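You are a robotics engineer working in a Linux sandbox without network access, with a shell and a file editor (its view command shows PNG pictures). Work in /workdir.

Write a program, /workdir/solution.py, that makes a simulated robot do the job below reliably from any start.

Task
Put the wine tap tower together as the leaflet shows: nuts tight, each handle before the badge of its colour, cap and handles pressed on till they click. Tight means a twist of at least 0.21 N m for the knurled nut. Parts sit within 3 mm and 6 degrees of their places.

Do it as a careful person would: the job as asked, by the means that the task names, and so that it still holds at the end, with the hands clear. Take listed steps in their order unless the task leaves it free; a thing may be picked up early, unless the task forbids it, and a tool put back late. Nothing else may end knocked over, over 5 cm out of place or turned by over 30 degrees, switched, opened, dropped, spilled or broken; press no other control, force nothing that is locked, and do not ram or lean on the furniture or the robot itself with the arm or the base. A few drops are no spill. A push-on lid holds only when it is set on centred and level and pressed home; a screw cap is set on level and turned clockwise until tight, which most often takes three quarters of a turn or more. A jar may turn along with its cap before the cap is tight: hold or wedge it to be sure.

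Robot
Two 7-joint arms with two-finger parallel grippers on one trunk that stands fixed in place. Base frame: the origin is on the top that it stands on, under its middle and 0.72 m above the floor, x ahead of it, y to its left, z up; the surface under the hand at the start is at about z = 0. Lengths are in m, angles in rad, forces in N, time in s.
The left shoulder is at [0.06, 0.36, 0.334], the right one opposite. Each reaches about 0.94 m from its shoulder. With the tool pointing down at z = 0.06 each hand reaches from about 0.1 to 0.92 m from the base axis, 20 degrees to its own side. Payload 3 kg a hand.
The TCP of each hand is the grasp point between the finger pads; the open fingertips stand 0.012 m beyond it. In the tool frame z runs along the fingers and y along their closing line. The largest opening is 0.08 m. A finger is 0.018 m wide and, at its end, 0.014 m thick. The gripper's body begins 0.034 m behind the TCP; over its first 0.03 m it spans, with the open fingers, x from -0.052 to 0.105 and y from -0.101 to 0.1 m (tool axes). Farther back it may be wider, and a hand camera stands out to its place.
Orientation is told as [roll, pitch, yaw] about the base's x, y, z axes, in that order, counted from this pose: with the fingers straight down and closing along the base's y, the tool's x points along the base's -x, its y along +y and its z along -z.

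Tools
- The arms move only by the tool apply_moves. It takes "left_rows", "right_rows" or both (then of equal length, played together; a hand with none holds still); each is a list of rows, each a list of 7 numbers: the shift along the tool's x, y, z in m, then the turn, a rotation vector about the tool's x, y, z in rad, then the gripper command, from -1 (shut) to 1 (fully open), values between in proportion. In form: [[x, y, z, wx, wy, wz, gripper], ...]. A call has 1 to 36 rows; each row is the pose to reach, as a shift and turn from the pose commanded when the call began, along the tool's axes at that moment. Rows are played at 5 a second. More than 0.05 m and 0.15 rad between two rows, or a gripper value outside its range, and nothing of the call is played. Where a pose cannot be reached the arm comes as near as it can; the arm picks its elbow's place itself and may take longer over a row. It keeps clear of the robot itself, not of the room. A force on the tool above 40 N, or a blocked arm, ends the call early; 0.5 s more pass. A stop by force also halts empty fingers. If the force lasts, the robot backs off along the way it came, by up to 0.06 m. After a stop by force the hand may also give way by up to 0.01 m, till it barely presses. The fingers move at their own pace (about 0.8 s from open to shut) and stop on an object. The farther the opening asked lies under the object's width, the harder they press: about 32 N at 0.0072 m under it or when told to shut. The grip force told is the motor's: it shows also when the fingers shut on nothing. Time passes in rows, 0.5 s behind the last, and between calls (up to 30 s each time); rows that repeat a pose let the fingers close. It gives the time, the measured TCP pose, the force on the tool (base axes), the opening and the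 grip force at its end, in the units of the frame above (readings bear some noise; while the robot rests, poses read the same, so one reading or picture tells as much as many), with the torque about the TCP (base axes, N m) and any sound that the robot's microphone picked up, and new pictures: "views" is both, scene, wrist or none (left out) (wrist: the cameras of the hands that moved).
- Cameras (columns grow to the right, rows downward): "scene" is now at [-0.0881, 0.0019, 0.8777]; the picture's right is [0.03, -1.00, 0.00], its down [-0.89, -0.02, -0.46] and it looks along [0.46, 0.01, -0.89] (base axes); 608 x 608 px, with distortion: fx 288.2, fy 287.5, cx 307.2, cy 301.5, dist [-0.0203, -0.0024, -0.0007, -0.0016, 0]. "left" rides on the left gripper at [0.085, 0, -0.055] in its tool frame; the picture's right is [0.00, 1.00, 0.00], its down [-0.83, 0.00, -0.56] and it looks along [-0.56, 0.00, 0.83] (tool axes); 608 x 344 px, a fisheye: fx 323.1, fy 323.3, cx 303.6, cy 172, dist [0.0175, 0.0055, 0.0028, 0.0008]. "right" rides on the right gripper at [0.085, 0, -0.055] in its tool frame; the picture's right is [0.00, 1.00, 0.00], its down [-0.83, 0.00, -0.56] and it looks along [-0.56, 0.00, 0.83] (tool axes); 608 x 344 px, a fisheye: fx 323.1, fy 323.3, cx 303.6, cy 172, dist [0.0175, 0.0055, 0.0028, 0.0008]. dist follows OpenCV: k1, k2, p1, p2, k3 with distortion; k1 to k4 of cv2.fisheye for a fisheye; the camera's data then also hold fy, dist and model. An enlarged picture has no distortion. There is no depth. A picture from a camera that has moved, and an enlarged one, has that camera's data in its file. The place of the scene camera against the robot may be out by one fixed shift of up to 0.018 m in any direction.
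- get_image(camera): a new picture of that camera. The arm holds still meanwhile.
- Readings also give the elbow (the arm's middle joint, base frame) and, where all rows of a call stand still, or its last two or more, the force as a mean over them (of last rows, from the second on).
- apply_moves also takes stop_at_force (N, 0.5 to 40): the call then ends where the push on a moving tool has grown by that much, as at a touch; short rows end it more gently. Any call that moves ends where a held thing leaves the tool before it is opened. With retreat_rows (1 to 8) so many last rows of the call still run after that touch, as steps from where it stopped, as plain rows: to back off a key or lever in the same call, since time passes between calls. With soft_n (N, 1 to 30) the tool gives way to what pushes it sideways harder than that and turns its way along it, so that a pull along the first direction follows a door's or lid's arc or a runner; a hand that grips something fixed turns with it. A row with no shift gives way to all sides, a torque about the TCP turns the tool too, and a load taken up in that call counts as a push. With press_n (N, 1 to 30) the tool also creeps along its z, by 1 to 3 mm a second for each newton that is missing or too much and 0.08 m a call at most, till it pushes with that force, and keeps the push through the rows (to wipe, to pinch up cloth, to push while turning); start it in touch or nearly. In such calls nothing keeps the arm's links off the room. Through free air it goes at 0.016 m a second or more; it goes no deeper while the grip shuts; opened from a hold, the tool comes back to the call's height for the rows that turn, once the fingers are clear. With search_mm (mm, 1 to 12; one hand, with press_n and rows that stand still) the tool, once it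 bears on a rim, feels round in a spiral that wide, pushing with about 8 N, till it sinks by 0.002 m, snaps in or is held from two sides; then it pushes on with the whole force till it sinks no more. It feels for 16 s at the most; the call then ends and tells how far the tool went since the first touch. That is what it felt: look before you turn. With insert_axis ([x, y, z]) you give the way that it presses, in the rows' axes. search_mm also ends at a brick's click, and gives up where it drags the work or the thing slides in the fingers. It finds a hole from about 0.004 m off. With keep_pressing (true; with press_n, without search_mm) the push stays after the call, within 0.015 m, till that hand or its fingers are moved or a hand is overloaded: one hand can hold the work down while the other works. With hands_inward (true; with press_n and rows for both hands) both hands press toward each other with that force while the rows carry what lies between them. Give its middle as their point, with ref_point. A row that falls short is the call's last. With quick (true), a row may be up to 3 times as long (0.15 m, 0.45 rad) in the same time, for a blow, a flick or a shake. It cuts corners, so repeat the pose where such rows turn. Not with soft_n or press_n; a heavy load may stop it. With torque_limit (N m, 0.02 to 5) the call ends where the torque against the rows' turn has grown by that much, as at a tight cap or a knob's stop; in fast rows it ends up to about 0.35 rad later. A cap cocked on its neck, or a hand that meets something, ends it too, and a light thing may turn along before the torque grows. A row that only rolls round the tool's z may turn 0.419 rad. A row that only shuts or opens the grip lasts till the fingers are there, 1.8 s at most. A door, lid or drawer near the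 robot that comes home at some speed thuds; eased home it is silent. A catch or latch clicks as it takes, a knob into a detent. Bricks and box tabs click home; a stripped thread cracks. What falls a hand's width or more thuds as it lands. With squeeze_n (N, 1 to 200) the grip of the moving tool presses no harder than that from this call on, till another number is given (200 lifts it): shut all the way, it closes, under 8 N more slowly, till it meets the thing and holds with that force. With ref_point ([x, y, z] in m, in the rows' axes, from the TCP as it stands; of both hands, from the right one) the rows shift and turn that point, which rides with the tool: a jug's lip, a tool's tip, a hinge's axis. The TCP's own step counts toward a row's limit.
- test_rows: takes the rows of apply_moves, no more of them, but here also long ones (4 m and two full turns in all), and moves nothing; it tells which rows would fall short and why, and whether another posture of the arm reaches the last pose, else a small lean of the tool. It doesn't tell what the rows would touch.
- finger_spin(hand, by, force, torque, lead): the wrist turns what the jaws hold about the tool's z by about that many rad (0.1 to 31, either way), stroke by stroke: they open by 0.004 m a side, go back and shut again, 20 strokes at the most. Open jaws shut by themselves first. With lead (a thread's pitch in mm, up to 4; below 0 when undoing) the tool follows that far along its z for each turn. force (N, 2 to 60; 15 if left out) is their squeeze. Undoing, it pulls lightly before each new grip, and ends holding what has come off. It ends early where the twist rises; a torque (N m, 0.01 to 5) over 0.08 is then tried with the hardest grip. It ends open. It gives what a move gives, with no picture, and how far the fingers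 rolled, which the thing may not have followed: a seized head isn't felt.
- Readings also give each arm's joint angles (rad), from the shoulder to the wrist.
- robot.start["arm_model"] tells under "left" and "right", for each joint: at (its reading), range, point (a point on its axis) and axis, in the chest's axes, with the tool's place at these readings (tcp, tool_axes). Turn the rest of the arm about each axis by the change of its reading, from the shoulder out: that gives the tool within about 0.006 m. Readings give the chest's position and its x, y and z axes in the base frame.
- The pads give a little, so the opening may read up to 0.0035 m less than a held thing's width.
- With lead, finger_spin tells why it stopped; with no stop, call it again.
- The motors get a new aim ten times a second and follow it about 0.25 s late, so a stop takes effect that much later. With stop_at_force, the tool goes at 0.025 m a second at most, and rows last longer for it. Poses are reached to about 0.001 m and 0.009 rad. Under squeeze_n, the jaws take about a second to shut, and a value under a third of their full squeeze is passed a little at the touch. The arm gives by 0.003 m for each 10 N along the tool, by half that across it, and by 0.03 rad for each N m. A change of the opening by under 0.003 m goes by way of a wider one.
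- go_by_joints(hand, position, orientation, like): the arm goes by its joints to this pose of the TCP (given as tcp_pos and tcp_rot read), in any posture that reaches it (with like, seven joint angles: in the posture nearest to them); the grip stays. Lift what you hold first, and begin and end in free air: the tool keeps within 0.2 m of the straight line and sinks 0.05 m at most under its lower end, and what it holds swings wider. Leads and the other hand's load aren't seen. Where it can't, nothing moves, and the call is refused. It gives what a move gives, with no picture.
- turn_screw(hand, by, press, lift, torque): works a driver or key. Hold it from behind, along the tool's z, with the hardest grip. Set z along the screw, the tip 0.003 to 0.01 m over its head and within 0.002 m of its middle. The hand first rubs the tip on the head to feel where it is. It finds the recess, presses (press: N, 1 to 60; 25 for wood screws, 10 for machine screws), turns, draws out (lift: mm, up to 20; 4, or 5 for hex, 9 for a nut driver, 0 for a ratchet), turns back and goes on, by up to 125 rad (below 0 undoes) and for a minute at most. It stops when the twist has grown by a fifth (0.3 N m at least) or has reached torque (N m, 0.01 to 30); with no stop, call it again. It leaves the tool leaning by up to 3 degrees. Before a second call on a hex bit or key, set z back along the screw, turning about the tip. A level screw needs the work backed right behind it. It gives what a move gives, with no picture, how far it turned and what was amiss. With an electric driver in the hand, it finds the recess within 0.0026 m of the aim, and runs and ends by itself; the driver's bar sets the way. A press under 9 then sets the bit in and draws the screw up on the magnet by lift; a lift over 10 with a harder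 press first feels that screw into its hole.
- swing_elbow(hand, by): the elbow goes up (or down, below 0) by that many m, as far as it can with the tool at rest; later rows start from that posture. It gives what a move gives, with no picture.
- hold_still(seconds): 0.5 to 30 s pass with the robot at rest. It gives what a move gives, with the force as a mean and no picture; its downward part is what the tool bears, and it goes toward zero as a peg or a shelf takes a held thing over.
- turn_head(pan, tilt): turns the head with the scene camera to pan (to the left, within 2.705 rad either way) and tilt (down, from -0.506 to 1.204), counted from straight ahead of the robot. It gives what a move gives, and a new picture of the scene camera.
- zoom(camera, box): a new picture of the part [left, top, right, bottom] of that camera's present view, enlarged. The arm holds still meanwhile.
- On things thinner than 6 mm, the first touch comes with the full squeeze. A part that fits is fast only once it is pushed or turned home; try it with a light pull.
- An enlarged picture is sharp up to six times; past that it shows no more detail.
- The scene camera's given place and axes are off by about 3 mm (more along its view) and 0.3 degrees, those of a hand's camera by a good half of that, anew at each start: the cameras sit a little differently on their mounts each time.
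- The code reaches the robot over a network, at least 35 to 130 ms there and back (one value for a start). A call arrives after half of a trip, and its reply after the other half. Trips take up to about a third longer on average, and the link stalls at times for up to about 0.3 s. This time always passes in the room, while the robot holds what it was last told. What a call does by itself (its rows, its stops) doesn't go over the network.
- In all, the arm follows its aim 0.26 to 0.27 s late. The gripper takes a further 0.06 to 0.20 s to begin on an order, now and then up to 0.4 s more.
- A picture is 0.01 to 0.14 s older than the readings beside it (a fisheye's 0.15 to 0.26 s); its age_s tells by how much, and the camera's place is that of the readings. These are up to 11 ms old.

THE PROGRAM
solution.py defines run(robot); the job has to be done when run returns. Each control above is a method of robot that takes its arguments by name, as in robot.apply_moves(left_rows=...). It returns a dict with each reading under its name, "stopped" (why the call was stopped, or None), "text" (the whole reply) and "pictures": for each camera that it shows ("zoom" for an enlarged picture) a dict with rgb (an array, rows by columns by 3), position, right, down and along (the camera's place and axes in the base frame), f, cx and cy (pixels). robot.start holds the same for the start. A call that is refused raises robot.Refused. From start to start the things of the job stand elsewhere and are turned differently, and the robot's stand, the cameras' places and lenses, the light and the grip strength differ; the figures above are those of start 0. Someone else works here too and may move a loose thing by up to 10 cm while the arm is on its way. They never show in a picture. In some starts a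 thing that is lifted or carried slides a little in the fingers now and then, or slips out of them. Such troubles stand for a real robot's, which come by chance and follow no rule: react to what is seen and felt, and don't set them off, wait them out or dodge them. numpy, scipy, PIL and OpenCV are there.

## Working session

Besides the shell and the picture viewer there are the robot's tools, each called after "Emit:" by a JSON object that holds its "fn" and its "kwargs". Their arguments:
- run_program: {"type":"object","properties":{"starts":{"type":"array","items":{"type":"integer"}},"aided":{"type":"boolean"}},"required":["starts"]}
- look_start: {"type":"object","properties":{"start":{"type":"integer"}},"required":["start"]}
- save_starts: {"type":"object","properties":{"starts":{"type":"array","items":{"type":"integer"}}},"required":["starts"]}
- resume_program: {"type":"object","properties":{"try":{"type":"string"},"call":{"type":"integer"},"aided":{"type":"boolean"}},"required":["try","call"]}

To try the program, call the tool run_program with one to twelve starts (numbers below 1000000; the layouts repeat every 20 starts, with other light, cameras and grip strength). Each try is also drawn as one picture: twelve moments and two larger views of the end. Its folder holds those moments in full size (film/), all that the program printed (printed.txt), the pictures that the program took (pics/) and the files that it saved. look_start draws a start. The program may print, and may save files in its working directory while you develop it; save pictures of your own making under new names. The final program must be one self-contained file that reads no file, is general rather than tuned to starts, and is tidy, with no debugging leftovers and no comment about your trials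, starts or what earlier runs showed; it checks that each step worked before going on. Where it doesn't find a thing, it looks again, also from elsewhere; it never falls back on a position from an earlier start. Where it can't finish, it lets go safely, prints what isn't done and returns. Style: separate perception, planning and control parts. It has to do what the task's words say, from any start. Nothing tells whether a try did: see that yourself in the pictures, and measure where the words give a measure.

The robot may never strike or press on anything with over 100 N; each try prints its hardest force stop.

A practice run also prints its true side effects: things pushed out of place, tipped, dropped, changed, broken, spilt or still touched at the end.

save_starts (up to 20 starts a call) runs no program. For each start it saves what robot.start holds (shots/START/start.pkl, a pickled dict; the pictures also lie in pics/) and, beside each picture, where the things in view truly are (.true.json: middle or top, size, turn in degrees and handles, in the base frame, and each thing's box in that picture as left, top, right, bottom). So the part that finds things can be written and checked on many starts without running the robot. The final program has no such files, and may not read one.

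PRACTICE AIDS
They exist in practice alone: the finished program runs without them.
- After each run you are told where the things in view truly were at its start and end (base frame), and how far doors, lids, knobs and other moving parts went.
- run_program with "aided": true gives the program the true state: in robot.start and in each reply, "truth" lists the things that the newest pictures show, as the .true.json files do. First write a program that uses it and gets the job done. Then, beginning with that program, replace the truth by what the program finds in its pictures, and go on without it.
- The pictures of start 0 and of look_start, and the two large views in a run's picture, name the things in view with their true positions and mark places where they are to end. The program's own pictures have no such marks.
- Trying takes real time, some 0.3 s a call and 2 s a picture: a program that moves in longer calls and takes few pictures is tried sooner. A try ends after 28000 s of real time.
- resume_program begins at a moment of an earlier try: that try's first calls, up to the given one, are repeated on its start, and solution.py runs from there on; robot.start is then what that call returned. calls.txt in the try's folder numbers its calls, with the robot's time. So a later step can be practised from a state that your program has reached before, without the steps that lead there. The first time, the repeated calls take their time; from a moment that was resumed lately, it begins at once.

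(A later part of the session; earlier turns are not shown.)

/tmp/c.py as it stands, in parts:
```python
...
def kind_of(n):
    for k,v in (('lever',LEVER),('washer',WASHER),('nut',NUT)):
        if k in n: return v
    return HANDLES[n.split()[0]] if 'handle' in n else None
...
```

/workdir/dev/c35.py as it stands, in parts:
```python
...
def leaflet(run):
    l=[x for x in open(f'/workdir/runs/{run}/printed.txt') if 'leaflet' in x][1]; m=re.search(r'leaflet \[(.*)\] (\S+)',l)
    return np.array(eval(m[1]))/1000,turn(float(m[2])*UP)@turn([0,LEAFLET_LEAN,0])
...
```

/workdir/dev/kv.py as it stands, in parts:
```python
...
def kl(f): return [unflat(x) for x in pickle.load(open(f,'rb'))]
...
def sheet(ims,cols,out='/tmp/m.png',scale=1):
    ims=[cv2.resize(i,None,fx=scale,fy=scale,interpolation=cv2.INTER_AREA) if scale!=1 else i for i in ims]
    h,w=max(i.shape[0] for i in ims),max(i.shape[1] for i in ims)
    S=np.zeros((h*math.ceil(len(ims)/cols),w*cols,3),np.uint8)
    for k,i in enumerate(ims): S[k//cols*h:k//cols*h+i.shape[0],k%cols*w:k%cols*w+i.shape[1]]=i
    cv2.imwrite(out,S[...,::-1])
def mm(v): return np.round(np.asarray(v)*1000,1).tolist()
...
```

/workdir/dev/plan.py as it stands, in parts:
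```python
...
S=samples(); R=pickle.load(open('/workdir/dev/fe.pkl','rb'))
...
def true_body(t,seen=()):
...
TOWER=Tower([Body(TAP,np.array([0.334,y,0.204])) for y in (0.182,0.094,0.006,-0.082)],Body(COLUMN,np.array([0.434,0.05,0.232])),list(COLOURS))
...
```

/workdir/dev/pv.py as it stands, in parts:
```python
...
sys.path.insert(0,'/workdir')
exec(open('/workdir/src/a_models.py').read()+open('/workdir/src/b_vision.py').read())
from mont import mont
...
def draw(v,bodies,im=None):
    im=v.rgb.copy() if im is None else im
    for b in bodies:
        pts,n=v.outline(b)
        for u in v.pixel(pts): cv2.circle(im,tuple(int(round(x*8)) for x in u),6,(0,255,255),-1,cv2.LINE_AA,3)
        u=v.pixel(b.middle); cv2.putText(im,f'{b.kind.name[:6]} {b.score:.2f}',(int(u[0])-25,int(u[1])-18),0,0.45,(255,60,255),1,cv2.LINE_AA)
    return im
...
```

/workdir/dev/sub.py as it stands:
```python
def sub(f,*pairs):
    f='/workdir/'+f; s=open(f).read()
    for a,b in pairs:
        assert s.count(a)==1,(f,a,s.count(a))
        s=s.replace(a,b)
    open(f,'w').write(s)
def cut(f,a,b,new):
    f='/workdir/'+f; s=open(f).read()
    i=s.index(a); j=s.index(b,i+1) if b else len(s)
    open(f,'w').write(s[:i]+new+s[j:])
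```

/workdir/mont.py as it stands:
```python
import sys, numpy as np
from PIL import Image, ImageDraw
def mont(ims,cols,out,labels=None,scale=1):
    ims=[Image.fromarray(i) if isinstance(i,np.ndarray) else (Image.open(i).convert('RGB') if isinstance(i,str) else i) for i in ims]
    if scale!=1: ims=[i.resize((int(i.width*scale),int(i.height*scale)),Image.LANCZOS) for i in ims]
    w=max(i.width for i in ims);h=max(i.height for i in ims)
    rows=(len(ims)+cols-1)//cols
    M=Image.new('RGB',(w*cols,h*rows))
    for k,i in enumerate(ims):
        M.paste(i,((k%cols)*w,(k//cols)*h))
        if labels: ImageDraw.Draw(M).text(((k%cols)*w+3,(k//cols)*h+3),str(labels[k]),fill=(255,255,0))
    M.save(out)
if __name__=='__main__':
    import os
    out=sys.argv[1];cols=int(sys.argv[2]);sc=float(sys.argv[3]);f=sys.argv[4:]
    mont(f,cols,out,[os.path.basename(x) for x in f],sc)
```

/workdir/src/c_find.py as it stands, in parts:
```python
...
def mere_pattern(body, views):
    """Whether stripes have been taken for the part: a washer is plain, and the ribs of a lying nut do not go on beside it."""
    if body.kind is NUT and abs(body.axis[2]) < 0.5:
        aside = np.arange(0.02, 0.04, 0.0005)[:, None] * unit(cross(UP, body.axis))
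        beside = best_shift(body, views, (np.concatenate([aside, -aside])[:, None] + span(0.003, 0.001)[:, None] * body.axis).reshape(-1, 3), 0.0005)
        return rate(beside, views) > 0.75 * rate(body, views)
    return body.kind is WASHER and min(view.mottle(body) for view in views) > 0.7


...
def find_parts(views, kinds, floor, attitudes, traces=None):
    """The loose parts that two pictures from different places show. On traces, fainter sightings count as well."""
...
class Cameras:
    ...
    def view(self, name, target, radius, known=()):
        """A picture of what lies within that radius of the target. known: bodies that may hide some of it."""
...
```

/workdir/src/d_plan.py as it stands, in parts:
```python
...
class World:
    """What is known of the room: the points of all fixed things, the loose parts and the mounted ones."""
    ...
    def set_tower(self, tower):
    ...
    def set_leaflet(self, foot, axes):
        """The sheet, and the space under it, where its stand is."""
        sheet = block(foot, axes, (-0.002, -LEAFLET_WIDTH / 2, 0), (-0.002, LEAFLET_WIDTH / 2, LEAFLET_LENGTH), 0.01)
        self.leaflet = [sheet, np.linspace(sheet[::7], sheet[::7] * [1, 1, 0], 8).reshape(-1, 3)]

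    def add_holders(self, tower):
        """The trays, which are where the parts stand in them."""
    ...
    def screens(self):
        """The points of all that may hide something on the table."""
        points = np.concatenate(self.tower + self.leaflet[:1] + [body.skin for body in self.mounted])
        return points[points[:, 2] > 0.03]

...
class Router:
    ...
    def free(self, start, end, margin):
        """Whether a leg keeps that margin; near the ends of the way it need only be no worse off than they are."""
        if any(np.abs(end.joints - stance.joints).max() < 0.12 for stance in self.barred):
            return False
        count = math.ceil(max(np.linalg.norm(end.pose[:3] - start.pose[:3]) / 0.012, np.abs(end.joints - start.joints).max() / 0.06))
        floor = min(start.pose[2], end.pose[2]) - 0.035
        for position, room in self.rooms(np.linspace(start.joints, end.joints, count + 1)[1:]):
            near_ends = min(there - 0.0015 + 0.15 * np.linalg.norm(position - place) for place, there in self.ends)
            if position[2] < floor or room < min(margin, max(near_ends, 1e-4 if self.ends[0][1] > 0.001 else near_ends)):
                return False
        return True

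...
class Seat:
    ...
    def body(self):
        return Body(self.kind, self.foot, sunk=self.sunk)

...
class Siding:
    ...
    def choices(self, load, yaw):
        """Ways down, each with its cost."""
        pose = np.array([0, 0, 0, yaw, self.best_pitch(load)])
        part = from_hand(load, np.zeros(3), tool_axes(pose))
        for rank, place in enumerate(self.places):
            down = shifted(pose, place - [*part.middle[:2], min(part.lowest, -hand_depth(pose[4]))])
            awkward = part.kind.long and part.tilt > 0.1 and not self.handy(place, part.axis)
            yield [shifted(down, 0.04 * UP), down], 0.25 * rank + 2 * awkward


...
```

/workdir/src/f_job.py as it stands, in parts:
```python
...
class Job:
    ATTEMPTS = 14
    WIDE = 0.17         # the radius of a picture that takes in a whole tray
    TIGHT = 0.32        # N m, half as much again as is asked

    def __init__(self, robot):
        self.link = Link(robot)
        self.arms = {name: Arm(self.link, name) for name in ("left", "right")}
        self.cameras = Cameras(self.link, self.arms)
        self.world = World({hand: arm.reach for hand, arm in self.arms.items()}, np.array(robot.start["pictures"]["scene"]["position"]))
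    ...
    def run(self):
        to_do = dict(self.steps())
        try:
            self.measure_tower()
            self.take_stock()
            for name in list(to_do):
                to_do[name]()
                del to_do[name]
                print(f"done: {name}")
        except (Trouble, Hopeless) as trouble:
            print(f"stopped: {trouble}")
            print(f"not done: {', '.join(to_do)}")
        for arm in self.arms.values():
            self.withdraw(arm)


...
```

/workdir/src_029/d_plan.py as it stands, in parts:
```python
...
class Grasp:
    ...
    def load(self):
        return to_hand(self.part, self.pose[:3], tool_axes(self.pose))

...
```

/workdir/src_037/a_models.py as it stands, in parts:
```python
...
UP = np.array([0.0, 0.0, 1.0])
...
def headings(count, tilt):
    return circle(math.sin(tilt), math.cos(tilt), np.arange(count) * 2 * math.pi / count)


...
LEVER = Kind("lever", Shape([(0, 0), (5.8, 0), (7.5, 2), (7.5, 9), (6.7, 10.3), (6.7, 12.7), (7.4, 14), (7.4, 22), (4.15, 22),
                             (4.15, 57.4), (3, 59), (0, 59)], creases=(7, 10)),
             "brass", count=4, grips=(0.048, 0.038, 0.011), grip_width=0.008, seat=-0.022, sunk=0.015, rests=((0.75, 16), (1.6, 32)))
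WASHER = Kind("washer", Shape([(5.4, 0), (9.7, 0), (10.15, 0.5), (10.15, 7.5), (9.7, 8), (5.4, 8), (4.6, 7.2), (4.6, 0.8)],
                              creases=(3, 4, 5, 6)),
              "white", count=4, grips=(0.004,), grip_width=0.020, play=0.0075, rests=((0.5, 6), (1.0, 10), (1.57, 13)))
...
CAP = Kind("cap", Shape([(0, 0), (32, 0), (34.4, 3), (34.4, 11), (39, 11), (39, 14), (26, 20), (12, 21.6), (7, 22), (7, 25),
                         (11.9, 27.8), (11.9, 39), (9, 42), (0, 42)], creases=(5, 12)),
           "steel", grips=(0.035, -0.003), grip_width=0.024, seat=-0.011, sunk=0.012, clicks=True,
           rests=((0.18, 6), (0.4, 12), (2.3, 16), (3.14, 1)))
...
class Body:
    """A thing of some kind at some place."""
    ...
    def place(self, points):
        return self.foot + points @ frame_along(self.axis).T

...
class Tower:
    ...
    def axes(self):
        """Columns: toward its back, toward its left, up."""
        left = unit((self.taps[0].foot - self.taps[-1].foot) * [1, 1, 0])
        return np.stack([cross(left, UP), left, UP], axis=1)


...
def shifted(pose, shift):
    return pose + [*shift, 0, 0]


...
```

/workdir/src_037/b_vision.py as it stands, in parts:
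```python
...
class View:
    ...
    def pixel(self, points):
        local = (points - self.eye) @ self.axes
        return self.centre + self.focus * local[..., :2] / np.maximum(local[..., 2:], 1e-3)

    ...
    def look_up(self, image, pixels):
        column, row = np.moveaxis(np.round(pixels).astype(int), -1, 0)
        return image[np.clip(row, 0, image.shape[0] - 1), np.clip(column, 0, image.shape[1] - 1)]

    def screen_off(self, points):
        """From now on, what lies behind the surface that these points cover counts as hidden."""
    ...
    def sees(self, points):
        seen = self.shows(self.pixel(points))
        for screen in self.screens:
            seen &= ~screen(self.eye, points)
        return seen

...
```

```bash
cd /workdir && cat > dev/t76.py <<'E'
import sys
exec(open('/workdir/dev/c35.py').read())
def world(run):
    w=World(RE,np.array([-0.088,0,0.878])); w.set_tower(TOWER); w.set_leaflet(*leaflet(run))
    w.loose=[true_body(t) for t in S[0]['before'] if kind_of(t['name'])]+[Body(CAP,np.array([0.402,-0.25,0.009]),sunk=CAP.sunk,score=1)]; w.add_holders(TOWER); return w
w=world('038_start76')
ims=[]
for f in ('k0566_surveyF12','k0654_surveyF21'):
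    views,old,kinds,tr,truth,_=kl(f'/workdir/runs/038_start76/{f}.pkl')
    for v in views: v.screen_off(w.screens())
    print([t for t in truth if 'lever' in t['name']])
    for rests in (((0.75,16),(1.6,32)),((0.75,16),(1.6,32),(2.1,24))):
        object.__setattr__(LEVER,'rests',rests)
        t=time.time()
        r=find_parts(views,[LEVER],w.floor,as_fallen,None if tr is None else cKDTree(tr))
        print(f,rests,[(mm(b.middle),round(math.degrees(b.tilt)),round(b.score,2)) for b in r],round(time.time()-t))
    ims+=[draw(v,r) for v in views]
sheet(ims,2,scale=0.8)
E
export OMP_NUM_THREADS=1 OPENBLAS_NUM_THREADS=1; python3 dev/t76.py
```

```text
[{'name': 'brass lever', 'centre': [0.334, 0.182, 0.212], 'size': [0.015, 0.015, 0.059], 'yaw': -89.0, 'tilt': 0, 'foot_top_z': [0.182, 0.241]}, {'name': 'brass lever', 'centre': [0.344, 0.292, 0.038], 'size': [0.015, 0.015, 0.059], 'yaw': -90.0, 'tilt': 0, 'foot_top_z': [0.008, 0.067]}, {'name': 'brass lever', 'centre': [0.367, 0.447, 0.022], 'size': [0.015, 0.015, 0.059], 'yaw': -102.0, 'tilt': 133, 'foot_top_z': [-0.004, 0.048]}, {'name': 'brass lever', 'centre': [0.335, 0.094, 0.212], 'size': [0.015, 0.015, 0.059], 'yaw': -90.0, 'tilt': 0, 'foot_top_z': [0.182, 0.241]}, {'name': 'brass lever', 'centre': [0.334, 0.182, 0.212], 'size': [0.015, 0.015, 0.059], 'yaw': -89.0, 'tilt': 0, 'foot_top_z': [0.182, 0.241]}, {'name': 'brass lever', 'centre': [0.344, 0.292, 0.038], 'size': [0.015, 0.015, 0.059], 'yaw': -90.0, 'tilt': 0, 'foot_top_z': [0.008, 0.067]}, {'name': 'brass lever', 'centre': [0.367, 0.447, 0.022], 'size': [0.015, 0.015, 0.059], 'yaw': -102.0, 'tilt': 133, 'foot_top_z': [-0.004, 0.048]}, {'name': 'brass lever', 'centre': [0.335, 0.094, 0.212], 'size': [0.015, 0.015, 0.059], 'yaw': -90.0, 'tilt': 0, 'foot_top_z':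 [0.182, 0.241]}, {'name': 'brass lever', 'centre': [0.334, 0.182, 0.212], 'size': [0.015, 0.015, 0.059], 'yaw': -89.0, 'tilt': 0, 'foot_top_z': [0.182, 0.241]}, {'name': 'brass lever', 'centre': [0.344, 0.292, 0.038], 'size': [0.015, 0.015, 0.059], 'yaw': -90.0, 'tilt': 0, 'foot_top_z': [0.008, 0.067]}, {'name': 'brass lever', 'centre': [0.367, 0.447, 0.022], 'size': [0.015, 0.015, 0.059], 'yaw': -102.0, 'tilt': 133, 'foot_top_z': [-0.004, 0.048]}, {'name': 'brass lever', 'centre': [0.335, 0.094, 0.212], 'size': [0.015, 0.015, 0.059], 'yaw': -90.0, 'tilt': 0, 'foot_top_z': [0.182, 0.241]}, {'name': 'brass lever', 'centre': [0.334, 0.182, 0.212], 'size': [0.015, 0.015, 0.059], 'yaw': -89.0, 'tilt': 0, 'foot_top_z': [0.182, 0.241]}, {'name': 'brass lever', 'centre': [0.344, 0.292, 0.038], 'size': [0.015, 0.015, 0.059], 'yaw': -90.0, 'tilt': 0, 'foot_top_z': [0.008, 0.067]}]
k0566_surveyF12 ((0.75, 16), (1.6, 32)) [] 4
k0566_surveyF12 ((0.75, 16), (1.6, 32), (2.1, 24)) [([367.8, 447.6, 20.8], 132, np.float64(0.81))] 5
[{'name': 'brass lever', 'centre': [0.367, 0.447, 0.022], 'size': [0.015, 0.015, 0.059], 'yaw': -102.0, 'tilt': 133, 'foot_top_z': [-0.004, 0.048]}, {'name': 'brass lever', 'centre': [0.335, 0.094, 0.212], 'size': [0.015, 0.015, 0.059], 'yaw': -90.0, 'tilt': 0, 'foot_top_z': [0.182, 0.241]}, {'name': 'brass lever', 'centre': [0.334, 0.182, 0.212], 'size': [0.015, 0.015, 0.059], 'yaw': -89.0, 'tilt': 0, 'foot_top_z': [0.182, 0.241]}, {'name': 'brass lever', 'centre': [0.334, 0.006, 0.212], 'size': [0.015, 0.015, 0.059], 'yaw': -67.0, 'tilt': 0, 'foot_top_z': [0.182, 0.241]}, {'name': 'brass lever', 'centre': [0.367, 0.447, 0.022], 'size': [0.015, 0.015, 0.059], 'yaw': -102.0, 'tilt': 133, 'foot_top_z': [-0.004, 0.048]}, {'name': 'brass lever', 'centre': [0.335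, 0.094, 0.212], 'size': [0.015, 0.015, 0.059], 'yaw': -90.0, 'tilt': 0, 'foot_top_z': [0.182, 0.241]}, {'name': 'brass lever', 'centre': [0.334, 0.182, 0.212], 'size': [0.015, 0.015, 0.059], 'yaw': -89.0, 'tilt': 0, 'foot_top_z': [0.182, 0.241]}, {'name': 'brass lever', 'centre': [0.334, 0.006, 0.212], 'size': [0.015, 0.015, 0.059], 'yaw': -67.0, 'tilt': 0, 'foot_top_z': [0.182, 0.241]}]
k0654_surveyF21 ((0.75, 16), (1.6, 32)) [] 18
k0654_surveyF21 ((0.75, 16), (1.6, 32), (2.1, 24)) [([367.7, 447.5, 22.3], 133, np.float64(0.83))] 27
```

```bash
cd /workdir && python3 - <<'E'
exec(open('dev/sub.py').read())
sub('src/a_models.py',('rests=((0.75, 16), (1.6, 32)))','\n             rests=((0.75, 16), (1.6, 32), (2.15, 24)))'))
s=open('src/a_models.py').read().replace('sunk=0.015, \n','sunk=0.015,\n'); open('src/a_models.py','w').write(s)
E
sed -n 199,203p src/a_models.py; cat dev/c35.py | head -60
python3 - <<'E'
import cv2,numpy as np
fs=['d0675_surveyF16','d0675_surveyF17','d0710_surveyF18','d0710_surveyF19','d0770_surveyF20','d0779_again']
ims=[cv2.resize(cv2.imread(f'/workdir/runs/038_start86/{f}.jpg'),(500,500)) for f in fs]
cv2.imwrite('/tmp/m.png',np.vstack([np.hstack(ims[:3]),np.hstack(ims[3:])]))
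E
```

```text
LEVER = Kind("lever", Shape([(0, 0), (5.8, 0), (7.5, 2), (7.5, 9), (6.7, 10.3), (6.7, 12.7), (7.4, 14), (7.4, 22), (4.15, 22),
                             (4.15, 57.4), (3, 59), (0, 59)], creases=(7, 10)),
             "brass", count=4, grips=(0.048, 0.038, 0.011), grip_width=0.008, seat=-0.022, sunk=0.015,
             rests=((0.75, 16), (1.6, 32), (2.15, 24)))
WASHER = Kind("washer", Shape([(5.4, 0), (9.7, 0), (10.15, 0.5), (10.15, 7.5), (9.7, 8), (5.4, 8), (4.6, 7.2), (4.6, 0.8)],
import sys,re; ARGS=sys.argv[1:]; sys.argv=['x','lib']
exec(open('/workdir/dev/plan.py').read())
def leaflet(run):
    l=[x for x in open(f'/workdir/runs/{run}/printed.txt') if 'leaflet' in x][1]; m=re.search(r'leaflet \[(.*)\] (\S+)',l)
    return np.array(eval(m[1]))/1000,turn(float(m[2])*UP)@turn([0,LEAFLET_LEAN,0])
def case(run,call,kind,tap,keep=False,tag='surveyF'):
    w=World(RE,np.array([-0.088,0,0.878])); w.set_tower(TOWER); w.set_leaflet(*leaflet(run))
    first=S[0]['before']; cap=Body(CAP,np.array([0.402,-0.25,0.009]),sunk=CAP.sunk,score=1)
    w.loose=[true_body(t) for t in first if kind_of(t['name'])]+[cap]; w.add_holders(TOWER)
    fs=[f for f in sorted(glob.glob(f'/workdir/runs/{run}/k*{tag}*.pkl')) if call-40<int(os.path.basename(f)[1:5])<=call]
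    found=[b for f in fs for b in (kl(f)[1] if tag!='again' else kl(f)[2:3]) if b.kind is kind and (kind is CAP or not any(o.kind is kind and np.linalg.norm(o.middle-b.middle)<0.004 for o in w.loose))]
    part=max(found,key=lambda b:b.score); part.sunk=0
    w.loose=[b for b in w.loose if not (b.kind is CAP or b.kind is kind and kind.count==1)]+[part]
    seat=seat_for(w,kind,tap)
    if kind is not CAP: w.mounted=w.mounted[:1]+[Body(LEVER,TOWER.taps[tap].foot+LEVER.seat*UP)]*(kind is not LEVER)
    return w,part,seat
def stages(w,part,goal,thorough=False):
    for name,moves in (('grasps',list(grasps(part,goal,w.obstacles(without=part),thorough))),('drags',list(drags(part,w.obstacles(without=part),thorough)))):
        ok=[(h,m,st) for h in ARMS for ob in [w.obstacles(h)] for m in moves for st in ARMS[h].reach.stances(m.way,ob)[:1]]
        free=[(h,m) for h in ARMS for m in moves if ARMS[h].reach.stances(m.way,cKDTree([[9,9,9]]))]
        print(f'  {name} {len(moves)} kin {len(free)} stance {len(ok)} ways {len(ways_out(part,w.obstacles(without=part)))}')
        if moves: P=np.array([m.pose[3:] for m in moves]); print(f'    yaw {sorted(set(P[:,0].round(1).tolist()))} pitch {P[:,1].min():.2f}..{P[:,1].max():.2f}')
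        for h,m,st in ok[::max(1,len(ok)//4)][:4]:
            m.hand=h; print('    '+show(m)+f' j {st.joints.round(1)} route {len((r:=Router(ARMS[h].reach,m.opening,w.obstacles(h))).route(ARMS[h].stance,st) or [])} {len(r.known)} {mm(r.ends[1][1])}')
```

View /tmp/m.png

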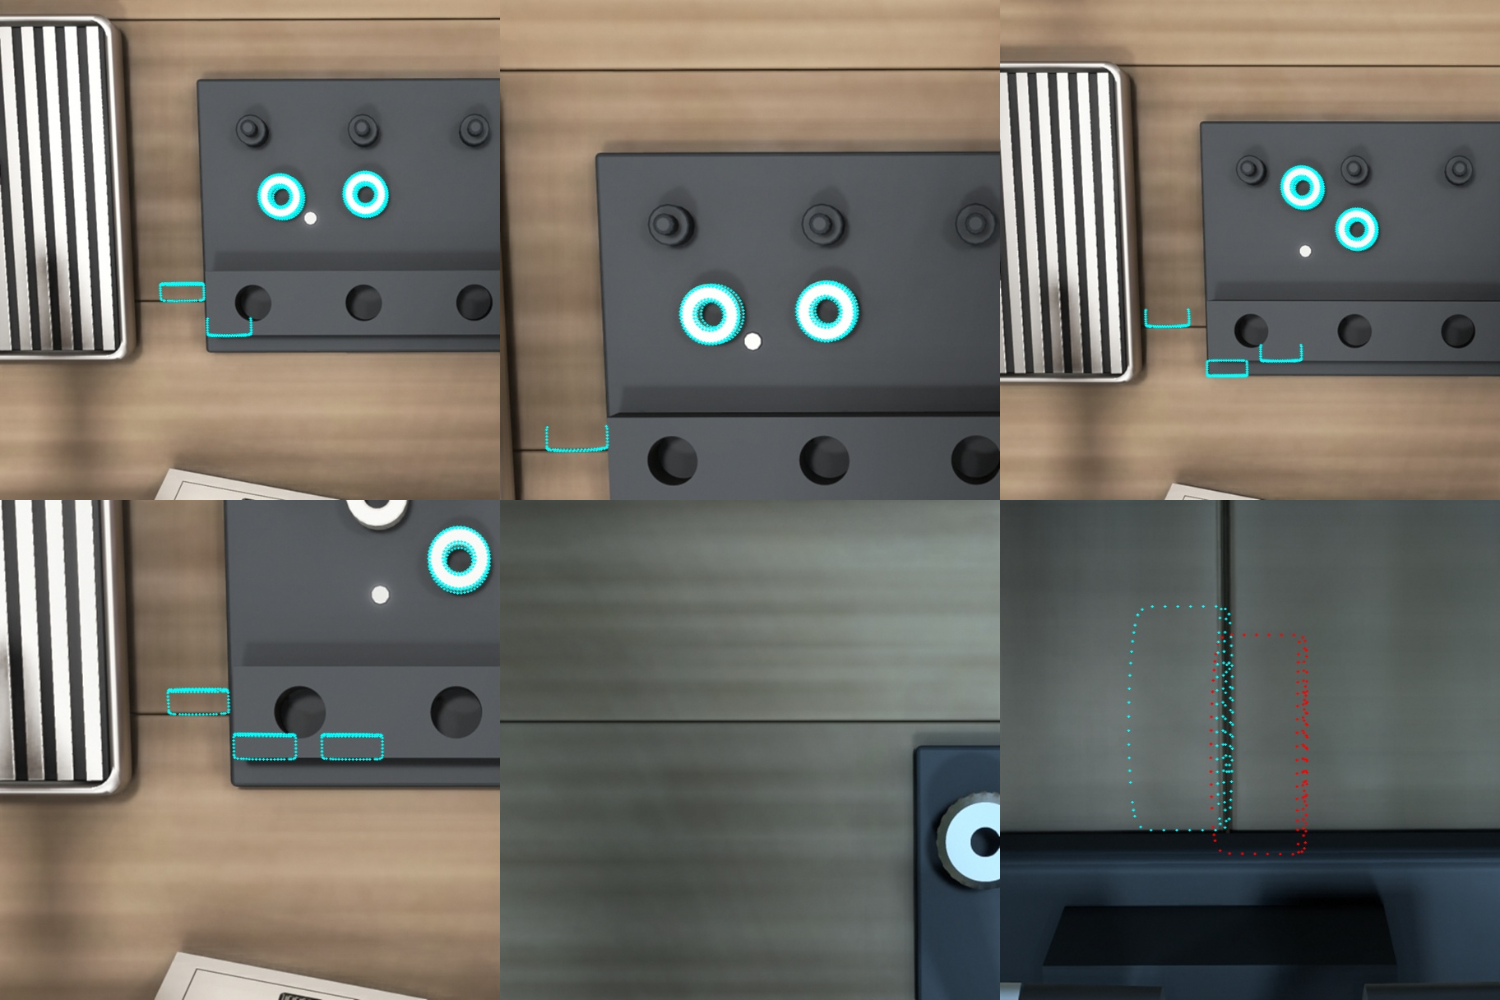

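```bash
cd /workdir && sed -n 1,175p src/b_vision.py
```

```text
# ======================================================================================
# Perception: pictures and the fitting of models to them
# ======================================================================================

GREYS = {"white", "steel"}
LIKE_SHADES = ({"brass", "yellow"}, {"pink", "red"}, GREYS, {"green"})


class View:
    """An undistorted picture. error: the camera's true shift and turn from its given place, in its own axes."""

    def __init__(self, picture, error, screens):
        """Each of the screens tells which points some known thing hides from an eye."""
        self.rgb = np.asarray(picture["rgb"])
        self.focus, self.centre = picture["f"], np.array([picture["cx"], picture["cy"]])
        self.given_eye = np.asarray(picture["position"], float)
        self.given_axes = np.stack([picture["right"], picture["down"], picture["along"]], axis=1)
        self.screens = screens
        self.tone = np.log(self.rgb.astype(np.float32) + 20)
        self._edges, self._colours = {}, {}
        self.correct(error)

    def correct(self, error):
        self.eye = self.given_eye + self.given_axes @ error[:3]
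        self.axes = self.given_axes @ turn(error[3:])

    def pixel(self, points):
        local = (points - self.eye) @ self.axes
        return self.centre + self.focus * local[..., :2] / np.maximum(local[..., 2:], 1e-3)

    def on_level(self, pixels, height):
        """Where the rays through these pixels come down to that height."""
        flat = (np.asarray(pixels, float) - self.centre) / self.focus
        rays = np.concatenate([flat, np.ones_like(flat[..., :1])], axis=-1) @ self.axes.T
        return self.eye + rays * (height - self.eye[2]) / np.minimum(rays[..., 2:], -0.05)

    def scale(self, point):
        """Pixels to the metre at a point."""
        return self.focus / max((point - self.eye) @ self.axes[:, 2], 1e-3)

    def shows(self, pixels, border=3):
        return ((pixels >= border) & (pixels < np.array(self.rgb.shape[1::-1]) - border)).all(axis=-1)

    def edges(self, blur):
        """For each pixel the direction of its edge, as cosine and sine of the doubled angle; faint edges count less."""
        blur = 2 ** (round(2 * math.log2(max(blur, 1))) / 2)
        if blur not in self._edges:
            down, right = np.gradient(cv2.GaussianBlur(self.tone, (0, 0), blur) * np.float32(blur), axis=(0, 1))
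            xx, yy, xy = (right * right).sum(-1), (down * down).sum(-1), (right * down).sum(-1)
            self._edges[blur] = np.stack([xx - yy, 2 * xy], axis=-1) / (xx + yy + 0.04 ** 2)[..., None]
        return self._edges[blur]

    def muted(self):
        """The same picture, in which an edge between two colours counts for much more than one between light and dark."""
        view = copy(self)
        view.tone, view._edges = self.tone - 0.8 * self.tone.mean(axis=-1, keepdims=True), {}
        return view

    def colour(self, name):
        """Which pixels have this colour."""
        if name not in self._colours:
            hsv = cv2.cvtColor(cv2.GaussianBlur(self.rgb, (0, 0), 1).astype(np.float32) / 255, cv2.COLOR_RGB2HSV)
            hue, saturation, value = (hsv[..., 0] + 90) % 360 - 90, hsv[..., 1], hsv[..., 2]
            self._colours[name] = {
                "brass": (hue > 22) & (hue < 62) & ((saturation > 0.58) & (value > 0.1) | (hue > 41) & (saturation > 0.25) & (value > 0.6)),
                "yellow": (hue > 28) & (hue < 68) & (saturation > 0.68) & (value > 0.2),
                "green": (hue > 80) & (hue < 175) & (saturation > 0.3),
                "red": (hue > -25) & (hue < 16) & (saturation > 0.65),
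                "pink": (hue > -50) & (hue < 14) & (saturation > 0.25) & (saturation <= 0.65) & (value > 0.25),
                "white": (saturation < 0.42) & (value > 0.33),
                "steel": (saturation < 0.42) & (value > 0.2),
            }[name]
        return self._colours[name]

    def look_up(self, image, pixels):
        column, row = np.moveaxis(np.round(pixels).astype(int), -1, 0)
        return image[np.clip(row, 0, image.shape[0] - 1), np.clip(column, 0, image.shape[1] - 1)]

    def screen_off(self, points):
        """From now on, what lies behind the surface that these points cover counts as hidden."""
        depth = np.full(self.rgb.shape[:2], np.inf, np.float32)
        distances = np.linalg.norm(points - self.eye, axis=1)
        pixels = self.pixel(points)
        for index in np.argsort(-distances):
            if self.shows(pixels[index], -50):
                cv2.circle(depth, pixels[index].round().astype(int).tolist(), int(0.0045 * self.focus / distances[index]), distances[index], -1)
        depth = cv2.dilate(depth, np.ones((int(0.009 * self.focus / np.median(distances)) | 1,) * 2, np.uint8))
        self.screens.append(lambda eye, others: self.look_up(depth, self.pixel(others)) < np.linalg.norm(others - eye, axis=1) - 0.015)

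    def sees(self, points):
        seen = self.shows(self.pixel(points))
        for screen in self.screens:
            seen &= ~screen(self.eye, points)
        return seen

    def outline(self, body, whole=False):
        """The points of the body's lines that are in sight (or all of them), and the lines' normals in the picture."""
        axes = frame_along(body.axis)
        local, tangents = body.kind.shape.outline((self.eye - body.foot) @ axes)
        points = body.foot + local @ axes.T
        pixels = self.pixel(points)
        strokes = self.pixel(points + 1e-4 * tangents @ axes.T) - pixels
        normals = unit(strokes[:, ::-1] * [1, -1] + 1e-12)
        lengths = np.minimum(1.3e4 * np.linalg.norm(strokes, axis=1) / self.scale(body.middle), 1)
        evenly = np.diff(np.floor(np.cumsum(lengths)), prepend=0) > 0
        seen = evenly & (local[:, 2] >= body.sunk) & (whole or self.sees(points))
        return points[seen], normals[seen]

    def in_sight(self, body):
        """The share of the body's lines that nothing hides."""
        return self.sees(self.outline(body, whole=True)[0]).mean()

    def agreement(self, pixels, normals, blur):
        """How well edges run through these pixels as the normals say, from -1 to 1.

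        Lines in a rare direction count for more, or stripes would pass for any oblong thing.
        """
        weights = dot(normals @ np.linalg.inv(normals.T @ normals / len(normals) + 0.1 * np.eye(2)), normals)
        wanted = weights * np.stack([normals[:, 0] ** 2 - normals[:, 1] ** 2, 2 * normals[:, 0] * normals[:, 1]], axis=1)
        return np.einsum("...nk,nk->...", self.look_up(self.edges(blur), pixels), wanted) / weights.sum()

    def coloured(self, body, shifts=np.zeros(2)):
        """The share of the body, moved by so many pixels, that shows its colour."""
        core = body.kind.shape.core
        points = body.place(core[core[:, 2] >= body.sunk])
        return self.look_up(self.colour(body.kind.colour), self.pixel(points) + shifts[..., None, :]).mean(axis=-1)

    def mottle(self, body):
        """How much the brightness differs within the body."""
        points = body.place(body.kind.shape.core)
        tones = self.look_up(self.tone, self.pixel(points[self.sees(points)])).mean(axis=-1)
        return np.subtract(*np.percentile(tones, [85, 15])) if len(tones) > 15 else math.inf

    def spill(self, body):
        """The share of a thin band round the body that shows its colour, too."""
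        points, normals = self.outline(body)
        aside = 0.0012 * normals @ self.axes[:, :2].T
        band = np.concatenate([points + aside, points - aside])[::3]
        band = band[~body.hides(self.eye, band + 0.02 * unit(band - self.eye))]
        return self.look_up(self.colour(body.kind.colour), self.pixel(band)).sum() / (len(band) + 1)

    def trace(self, body, reach):
        """Pairs points of the body's lines with the edges that lie within reach of them."""
        points, normals = self.outline(body)
        reach = max(reach * self.scale(body.middle), 2.5)
        steps = np.linspace(-1.5 * reach, 1.5 * reach, 49)
        pixels = self.pixel(points)
        if not len(points):
            return points, normals, pixels
        lines = pixels[:, None] + normals[:, None] * steps[:, None]
        sideways = normals[:, None, ::-1] * [1, -1]
        tones = sum(cv2.remap(self.rgb, (lines + side * sideways).astype(np.float32), None, cv2.INTER_LINEAR,
                              borderMode=cv2.BORDER_REPLICATE).astype(np.float32) for side in (-2, -1, 0, 1, 2)) / 5
        pitch = steps[1] - steps[0]
        smooth = max(1.5, 0.8 / pitch)
        slope = np.linalg.norm(gaussian_filter1d(tones, smooth, axis=1, order=1), axis=-1) * smooth
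        contrast = slope / (gaussian_filter1d(tones.mean(axis=-1), smooth, axis=1) + 30)
        left, middle, right = slope[:, :-2], slope[:, 1:-1], slope[:, 2:]
        merit = ((middle >= left) & (middle > right)) * np.sqrt(contrast[:, 1:-1]) * np.exp(-(steps[1:-1] / reach) ** 2)
        rows, best = np.arange(len(points)), merit.argmax(axis=1)
        left, middle, right = left[rows, best], middle[rows, best], right[rows, best]
        offset = steps[best + 1] + pitch * np.clip(0.5 * (left - right) / (left - 2 * middle + right - 1e-9), -1, 1)
        found = (merit[rows, best] > 0) & (contrast[rows, best + 1] > 0.02) & (np.abs(offset) < reach)
        return points[found], normals[found], (pixels + normals * offset[:, None])[found]

    def misfit(self, points, normals, pixels):
        """How far points lie from their edges, in metres."""
        return ((self.pixel(points) - pixels) * normals).sum(axis=1) * ((points - self.eye) @ self.axes[:, 2]) / self.focus


def rate(body, views):
    """How well the pictures bear out that the body is there, from about 0 to 1."""
    total, count = 0.0, 0
    for view in views:
        points, normals = view.outline(body)
```

```bash
cd /workdir && cat > dev/twash.py <<'E'
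exec(open('/workdir/dev/kv.py').read())
def feats(v,b):
    pts=b.place(b.kind.shape.core); pts=pts[v.sees(pts)]
    if len(pts)<10: return None
    tones=v.look_up(v.tone,v.pixel(pts)).mean(-1)
    ring=b.middle+0.017*np.array([[math.cos(a),math.sin(a)] for a in np.linspace(0,6.28,48)])@v.axes[:,:2].T
    out=v.look_up(v.tone,v.pixel(ring)).mean(-1)
    return np.percentile(tones,75)-np.percentile(out,30), np.percentile(tones,75), np.percentile(tones,75)-np.median(v.tone.mean(-1))
rows=[]
for f in sorted(glob.glob('/workdir/runs/03[4568]_*/k*.pkl')):
    if 'surveyF' in f and 'FP' not in f:
        raw=pickle.load(open(f,'rb'))
        if not any(x[1]=='washer' for x in raw[1]): continue
        d=kl(f); views,old,truth=d[0],d[1],d[4]
    elif 'again' in f:
        raw=pickle.load(open(f,'rb'))
        if raw[2] is None or raw[2][1]!='washer' or raw[2][3][2]>0.8 and raw[2][5]>0.8: continue
        b,v,old,truth=kl(f); views,old=[v],[old]
    else: continue
    if not truth: continue
    for b in old:
        if b.kind is WASHER:
            e=min([np.linalg.norm(b.middle-t['centre']) for t in truth if 'washer' in t['name']],default=1)
            F=[x for v in views if (x:=feats(v,b))]
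            if F: rows.append((e<0.01,*np.max(F,axis=0),b.score,math.degrees(b.tilt),f.split('runs/')[1],mm(b.middle)))
for good in (True,False):
    R=sorted([r for r in rows if r[0]==good],key=lambda r:r[1]); print(good,len(R))
    A=np.array([r[1:4] for r in R]); print(np.percentile(A,[0,5,25,50,75,95,100],axis=0).T.round(2))
    for r in (R[:12] if good else R[-25:]): print('  ',*[f'{x:.2f}' for x in r[1:6]],*r[6:])
E
export OMP_NUM_THREADS=1 OPENBLAS_NUM_THREADS=1; time python3 dev/twash.py
```

```text
True 162
[[0.3  0.67 0.98 1.09 1.21 1.33 1.71]
 [4.47 5.18 5.44 5.53 5.58 5.62 5.62]
 [0.09 0.58 0.76 0.85 0.95 1.05 1.15]]
   0.30 4.47 0.09 0.87 90.32 036_start40/k0685_again.pkl [494.0, 364.0, 9.6]
   0.53 5.58 0.53 0.98 0.00 035_start13/k0233_surveyF6.pkl [559.2, -262.4, 5.0]
   0.57 5.53 0.57 1.02 0.00 035_start18/k0293_surveyF10.pkl [559.9, -260.5, 3.7]
   0.59 5.60 0.58 1.02 0.00 036_start40/k0756_surveyF16.pkl [561.1, -263.2, 3.3]
   0.59 5.55 0.58 1.02 0.00 035_start10/k0305_surveyF8.pkl [566.2, -271.2, 3.5]
   0.59 5.58 0.60 1.02 0.00 036_start50/k0244_surveyF5.pkl [561.8, -259.1, 5.0]
   0.61 5.54 0.60 0.92 89.37 035_start11/k0362_surveyF11.pkl [563.9, -256.4, 10.0]
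   0.61 5.57 0.72 1.01 0.00 034_start4/k0179_surveyF3.pkl [409.9, 269.7, 4.1]
   0.67 5.62 0.77 1.06 0.00 035_start17/k0795_surveyF34.pkl [187.5, 262.5, 4.4]
   0.71 5.45 0.60 0.93 0.00 038_start81/k0522_surveyF7.pkl [103.3, 200.0, 4.4]
   0.72 5.50 0.65 0.99 0.00 036_start14/k0763_surveyF25.pkl [139.2, 159.0, 4.4]
   0.73 5.49 0.57 0.98 87.16 036_start40/k0702_surveyF15.pkl [494.9, 363.7, 9.2]
False 79
[[-0.07  0.02  0.13  0.23  0.32  1.06  1.57]
 [ 4.64  4.68  4.73  4.84  4.89  5.5   5.6 ]
 [-0.27 -0.15 -0.13  0.01  0.16  0.72  1.05]]
   0.30 4.75 -0.13 0.65 87.15 038_start86/k0919_surveyF28.pkl [355.3, 280.9, 21.6]
   0.30 4.71 -0.13 0.67 88.74 038_start86/k0952_surveyF30.pkl [355.2, 280.9, 20.7]
   0.31 4.86 0.27 0.51 86.16 035_start10/k0828_surveyF22.pkl [340.6, -385.7, 8.0]
   0.31 4.73 -0.06 0.71 88.26 038_start86/k0710_surveyF19.pkl [355.7, 280.8, 23.2]
   0.32 4.68 -0.05 0.56 89.65 038_start86/k0770_surveyF21.pkl [355.6, 281.0, 23.4]
   0.33 4.72 -0.10 0.59 87.35 038_start86/k1017_surveyF34.pkl [355.4, 280.9, 21.8]
   0.36 4.70 -0.06 0.60 89.21 038_start86/k0494_surveyF9.pkl [355.7, 281.1, 20.7]
   0.36 4.74 -0.06 0.63 86.48 038_start86/k0846_surveyF25.pkl [355.5, 280.9, 21.3]
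   0.39 5.02 0.32 0.81 88.94 036_start42/k0761_surveyF35.pkl [393.0, -186.6, 18.5]
   0.40 4.74 0.20 0.54 89.23 036_start50/k0608_surveyF11.pkl [374.1, 357.3, 7.8]
   0.41 4.70 0.09 0.64 87.65 036_start40/k0822_surveyF18.pkl [350.1, 247.9, 31.7]
   0.41 4.95 0.16 0.61 88.89 038_start86/k0586_again.pkl [347.2, 252.8, 30.9]
   0.43 4.88 0.24 0.73 69.52 036_start43/k0638_surveyF13.pkl [399.7, -141.6, 17.7]
   0.46 5.13 0.27 0.51 89.74 038_start86/k0846_surveyF25.pkl [374.6, 314.8, 13.6]
   0.49 4.84 0.20 0.62 88.74 038_start86/k0779_again.pkl [347.5, 252.1, 8.8]
   0.70 5.53 0.69 0.53 71.89 035_start10/k0828_surveyF21.pkl [468.5, -430.7, 13.6]
   0.77 5.05 0.58 0.55 71.12 034_start1/k0699_surveyF31.pkl [65.1, -443.6, 9.9]
   0.88 5.06 0.64 0.65 87.71 034_start1/k0699_surveyF30.pkl [347.8, -299.2, 24.0]
   0.99 5.57 0.72 0.54 88.07 038_start86/k0819_surveyF24.pkl [354.7, 228.5, 44.0]
   1.02 5.60 0.71 0.54 88.43 038_start86/k0609_surveyF13.pkl [355.1, 228.5, 44.3]
   1.06 5.41 0.69 0.74 89.14 035_start12/k0645_surveyF13.pkl [550.9, -271.1, 18.5]
   1.09 5.50 0.73 0.52 89.26 038_start86/k0799_surveyF23.pkl [333.3, 230.4, 37.9]
   1.19 5.44 1.04 0.59 29.93 035_start12/k0720_again.pkl [348.9, 181.1, 206.3]
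   1.22 5.45 1.02 0.66 0.00 035_start19/k0306_surveyF7.pkl [320.0, -220.1, 17.7]
   1.57 5.55 1.05 0.79 0.00 034_start3/k0270_surveyF8.pkl [344.8, -221.1, 13.0]
real	0m13.593s
user	0m6.918s
sys	0m1.218s
```

```bash
cd /workdir && cp -r src src_038 && grep -n "def headings" -A8 src/a_models.py && python3 - <<'E'
exec(open('dev/sub.py').read())
sub('src/b_vision.py',('''    def mottle(self, body):
        """How much the brightness differs within the body."""
        points = body.place(body.kind.shape.core)
        tones = self.look_up(self.tone, self.pixel(points[self.sees(points)])).mean(axis=-1)
        return np.subtract(*np.percentile(tones, [85, 15])) if len(tones) > 15 else math.inf
''','''    def shading(self, body):
        """How much the brightness differs within the body, and how much brighter it is than what is round it."""
        core = body.place(body.kind.shape.core)
        ring = body.middle + (body.kind.shape.radius + 0.007) * headings(48, math.pi / 2) @ self.axes.T
        inside, outside = (self.look_up(self.tone, self.pixel(points)).mean(axis=-1) for points in (core[self.sees(core)], ring))
        if len(inside) <= 15:
            return math.inf, 0.0
        return np.subtract(*np.percentile(inside, [85, 15])), np.percentile(inside, 75) - np.percentile(outside, 30)
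'''))
sub('src/c_find.py',('''    """Whether stripes have been taken for the part: a washer is plain, and the ribs of a lying nut do not go on beside it."""''',
'''    """Whether stripes have been taken for the part: a washer is plain and bright, and the ribs of a lying nut do not go on beside it."""
    if body.kind is WASHER:
        mottle, lustre = zip(*(view.shading(body) for view in views))
        return min(mottle) > 0.7 or max(lustre) < 0.42'''),
('''    return body.kind is WASHER and min(view.mottle(body) for view in views) > 0.7
''','''    return False
'''))
sub('src/d_plan.py',('''            yield [shifted(down, 0.04 * UP), down], 0.25 * rank + 2 * awkward
''','''            cramped = max(0.0, 0.22 - place[0])
            yield [shifted(down, 0.04 * UP), down], 0.25 * rank + 2 * awkward + 15 * cramped
'''))
sub('src/f_job.py',('ATTEMPTS = 14','ATTEMPTS = 20'),
('''        except (Trouble, Hopeless) as trouble:
            print(f"stopped: {trouble}")''','''        except Exception as trouble:
            print(f"stopped: {trouble}")'''))
E
grep -n "mottle" src/*.py; cat dev/build.sh; cat src/e_ctrl.py
```

```text
78:def headings(count, tilt):
79-    return circle(math.sin(tilt), math.cos(tilt), np.arange(count) * 2 * math.pi / count)
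80-
81-
82-def level_gap(a, b):
83-    return math.hypot(a[0] - b[0], a[1] - b[1])
84-
85-
86-# ======================================================================================
src/c_find.py:157:        mottle, lustre = zip(*(view.shading(body) for view in views))
src/c_find.py:158:        return min(mottle) > 0.7 or max(lustre) < 0.42
#!/bin/bash
cd /workdir; cat src/[a-f]_*.py > solution.py
if [ "$1" = force ]; then sed -e '/^#FORCE/r dev/force.py' dev/hook.py >> solution.py; echo "SALT=${2:-0}" >> solution.py; elif [ "$1" != final ]; then cat dev/hook.py >> solution.py; fi
python3 -m py_compile solution.py && wc -l solution.py
# ======================================================================================
# Control
# ======================================================================================

class Dropped(Exception):
    """A part has left the fingers."""

    def __init__(self, part):
        super().__init__(f"the {part.kind.name} slipped out of the fingers")
        self.part = part


class Link:
    """Calls the robot, and keeps its latest readings and what it has heard."""

    def __init__(self, robot):
        self.robot, self.readings, self.sounds = robot, dict(robot.start), []

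    def call(self, name, **arguments):
        try:
            reply = getattr(self.robot, name)(**arguments)
        except self.robot.Refused as refusal:
            raise Trouble(f"{name} was refused: {refusal}") from refusal
        self.readings.update(reply)
        self.sounds += [line for line in reply.get("text", "").splitlines() if line.startswith("heard")]
        return reply


class Arm:
    """One arm with its gripper. load is the part that it holds, in the tool's axes."""

    SHUT, EMPTY = 0.0, 0.004                    # the opening that is asked to hold a part, and the one below which none is held
    DOWNWARD = np.diag([-1.0, 1.0, -1.0])       # the tool's axes from which the robot counts its turns

    def __init__(self, link, name):
        self.link, self.name = link, name
        start = link.robot.start
        self.reach = Reach(start["arm_model"][name], np.array(start["chest position"]))
        self.opening, self.load = self.width, None
        self.trail = []     # stances by which it can leave the place where it is, the nearest last

    def reading(self, what):
        return self.link.readings[f"{self.name}_{what}"]

    @property
    def position(self):
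        return np.array(self.reading("tcp_pos"))

    @property
    def axes(self):
        return Rotation.from_euler("xyz", self.reading("tcp_rot")).as_matrix() @ self.DOWNWARD

    @property
    def pose(self):
        axes = self.axes
        return np.array([*self.position, math.atan2(-axes[0, 1], axes[1, 1]), math.atan2(axes[2, 0], -axes[2, 2])])

    @property
    def stance(self):
        return Stance(self.pose, np.array(self.reading("joint angles")))

    @property
    def width(self):
        return self.reading("width")

    @property
    def carried(self):
        return from_hand(self.load, self.position, self.axes)

    def order(self, name, **arguments):
        """One call that moves this arm. Returns why it was stopped, if it was."""
        stopped = self.link.call(name, **arguments)["stopped"] or ""
        if "left the tool" in stopped:
            self.link.call("hold_still", seconds=1.5)
        if self.load is not None and self.width < self.EMPTY:
            lost, self.load = self.carried, None
            raise Dropped(lost)
        return stopped

    def go_by_joints(self, stance):
        """One leg. The robot would leave the planned way where that bulges too far, so such a leg is done in halves."""
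        def to(position, axes, joints):
            angles = Rotation.from_matrix(axes @ self.DOWNWARD).as_euler("xyz")
            return self.order("go_by_joints", hand=self.name, position=position.tolist(), orientation=angles.tolist(), like=joints.tolist())

        if self.reach.bulge(self.stance.joints, stance.joints) > 0.17:
            halfway = (self.stance.joints + stance.joints) / 2
            (position,), (axes,), _ = self.reach.build(halfway[None])
            if stopped := to(position, axes, halfway):
                return stopped
        return to(stance.pose[:3], tool_axes(stance.pose), stance.joints)

    def travel(self, route):
        """Goes from stance to stance. Returns the one that it could not get to, if any; it then stands in the one before."""
        for stance in route:
            before = self.stance
            try:
                stopped = self.go_by_joints(stance)
            except Trouble:
                return stance
            if "left the tool" in stopped:
                stopped = self.go_by_joints(stance)
            if stopped or np.linalg.norm(self.position - stance.pose[:3]) > 0.01:
                self.go_by_joints(before)
                return stance
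            self.trail.append(stance)
        return None

    def rows(self, poses):
        position, axes = self.position, self.axes
        turns = Rotation.from_matrix([axes.T @ tool_axes(pose) for pose in poses]).as_rotvec()
        return [[*((pose[:3] - position) @ axes).tolist(), *vector.tolist(), self.grip_command()] for pose, vector in zip(poses, turns)]

    def grip_command(self):
        return float(np.clip(self.opening / 0.04 - 1, -1, 1))

    def play(self, rows, **options):
        return self.order("apply_moves", **{f"{self.name}_rows": rows}, views="none", **options)

    def hold(self, count=1, **options):
        return self.play([[0.0] * 6 + [self.grip_command()]] * count, **options)

    def set_fingers(self, opening, **options):
        if opening != self.opening or options:
            self.opening = opening
            if self.hold(**options):    # a stop halts the fingers
                self.hold(**options)

    def move(self, goal):
        """Goes a short, straight way through free air. Returns whether it got there."""
        for _ in range(2):
            stopped = self.play(self.rows(between(self.pose, goal, 0.012)))
            there = np.linalg.norm(self.position - goal[:3]) < 0.01
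            if there or stopped:
                break
        return there

    def settle(self, pose, tolerance=0.0005):
        """Comes to a nearby pose as exactly as the joints allow."""
        for _ in range(5):
            miss = offset(self.pose, pose)
            if math.hypot(*miss[:2]) < tolerance and abs(miss[2]) < 2 * tolerance and np.abs(miss[3:]).max() < 0.012:
                return
            if not self.move(pose):
                raise Trouble(f"the {self.name} hand did not get through")

    def feel(self, goals, step=0.003, force=3.0):
        """Creeps through the poses until the tool meets something. Returns whether it did."""
        poses = [pose for a, b in zip([self.pose, *goals], goals) for pose in between(a, b, step)]
        return any(self.play(self.rows(poses[first:first + 36]), stop_at_force=force) for first in range(0, len(poses), 36))

    def press(self, force, **options):
        self.hold(4, press_n=force, insert_axis=(-UP @ self.axes).tolist(), **options)

    def wipe(self, goal, force):
        """Goes level toward the goal, bearing down with that force."""
        rows = self.rows(between(self.pose, np.array([*goal[:2], *self.pose[2:]]), 0.004))
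        self.play(rows, press_n=force, insert_axis=(-UP @ self.axes).tolist(), stop_at_force=force + 10)

    def can_reach(self, goal):
        reply = self.link.call("test_rows", **{f"{self.name}_rows": self.rows(between(self.pose, goal, 0.012))})
        return "would fall short" not in reply["text"]

    def roll(self, angle, step, **options):
        """Turns the upright tool clockwise, following a thread. Returns how far, and whether the twist stopped it."""
        halfway = self.pose[3] - angle / 2
        angles = np.linspace(0, angle, math.ceil(abs(angle) / step) + 1)[1:].tolist()
        stopped = self.play([[0.0, 0.0, THREAD_LEAD * turned / (2 * math.pi), 0.0, 0.0, turned, self.grip_command()] for turned in angles],
                            **options)
        return angle / 2 + wrapped(halfway - self.pose[3]), "torque" in stopped
```

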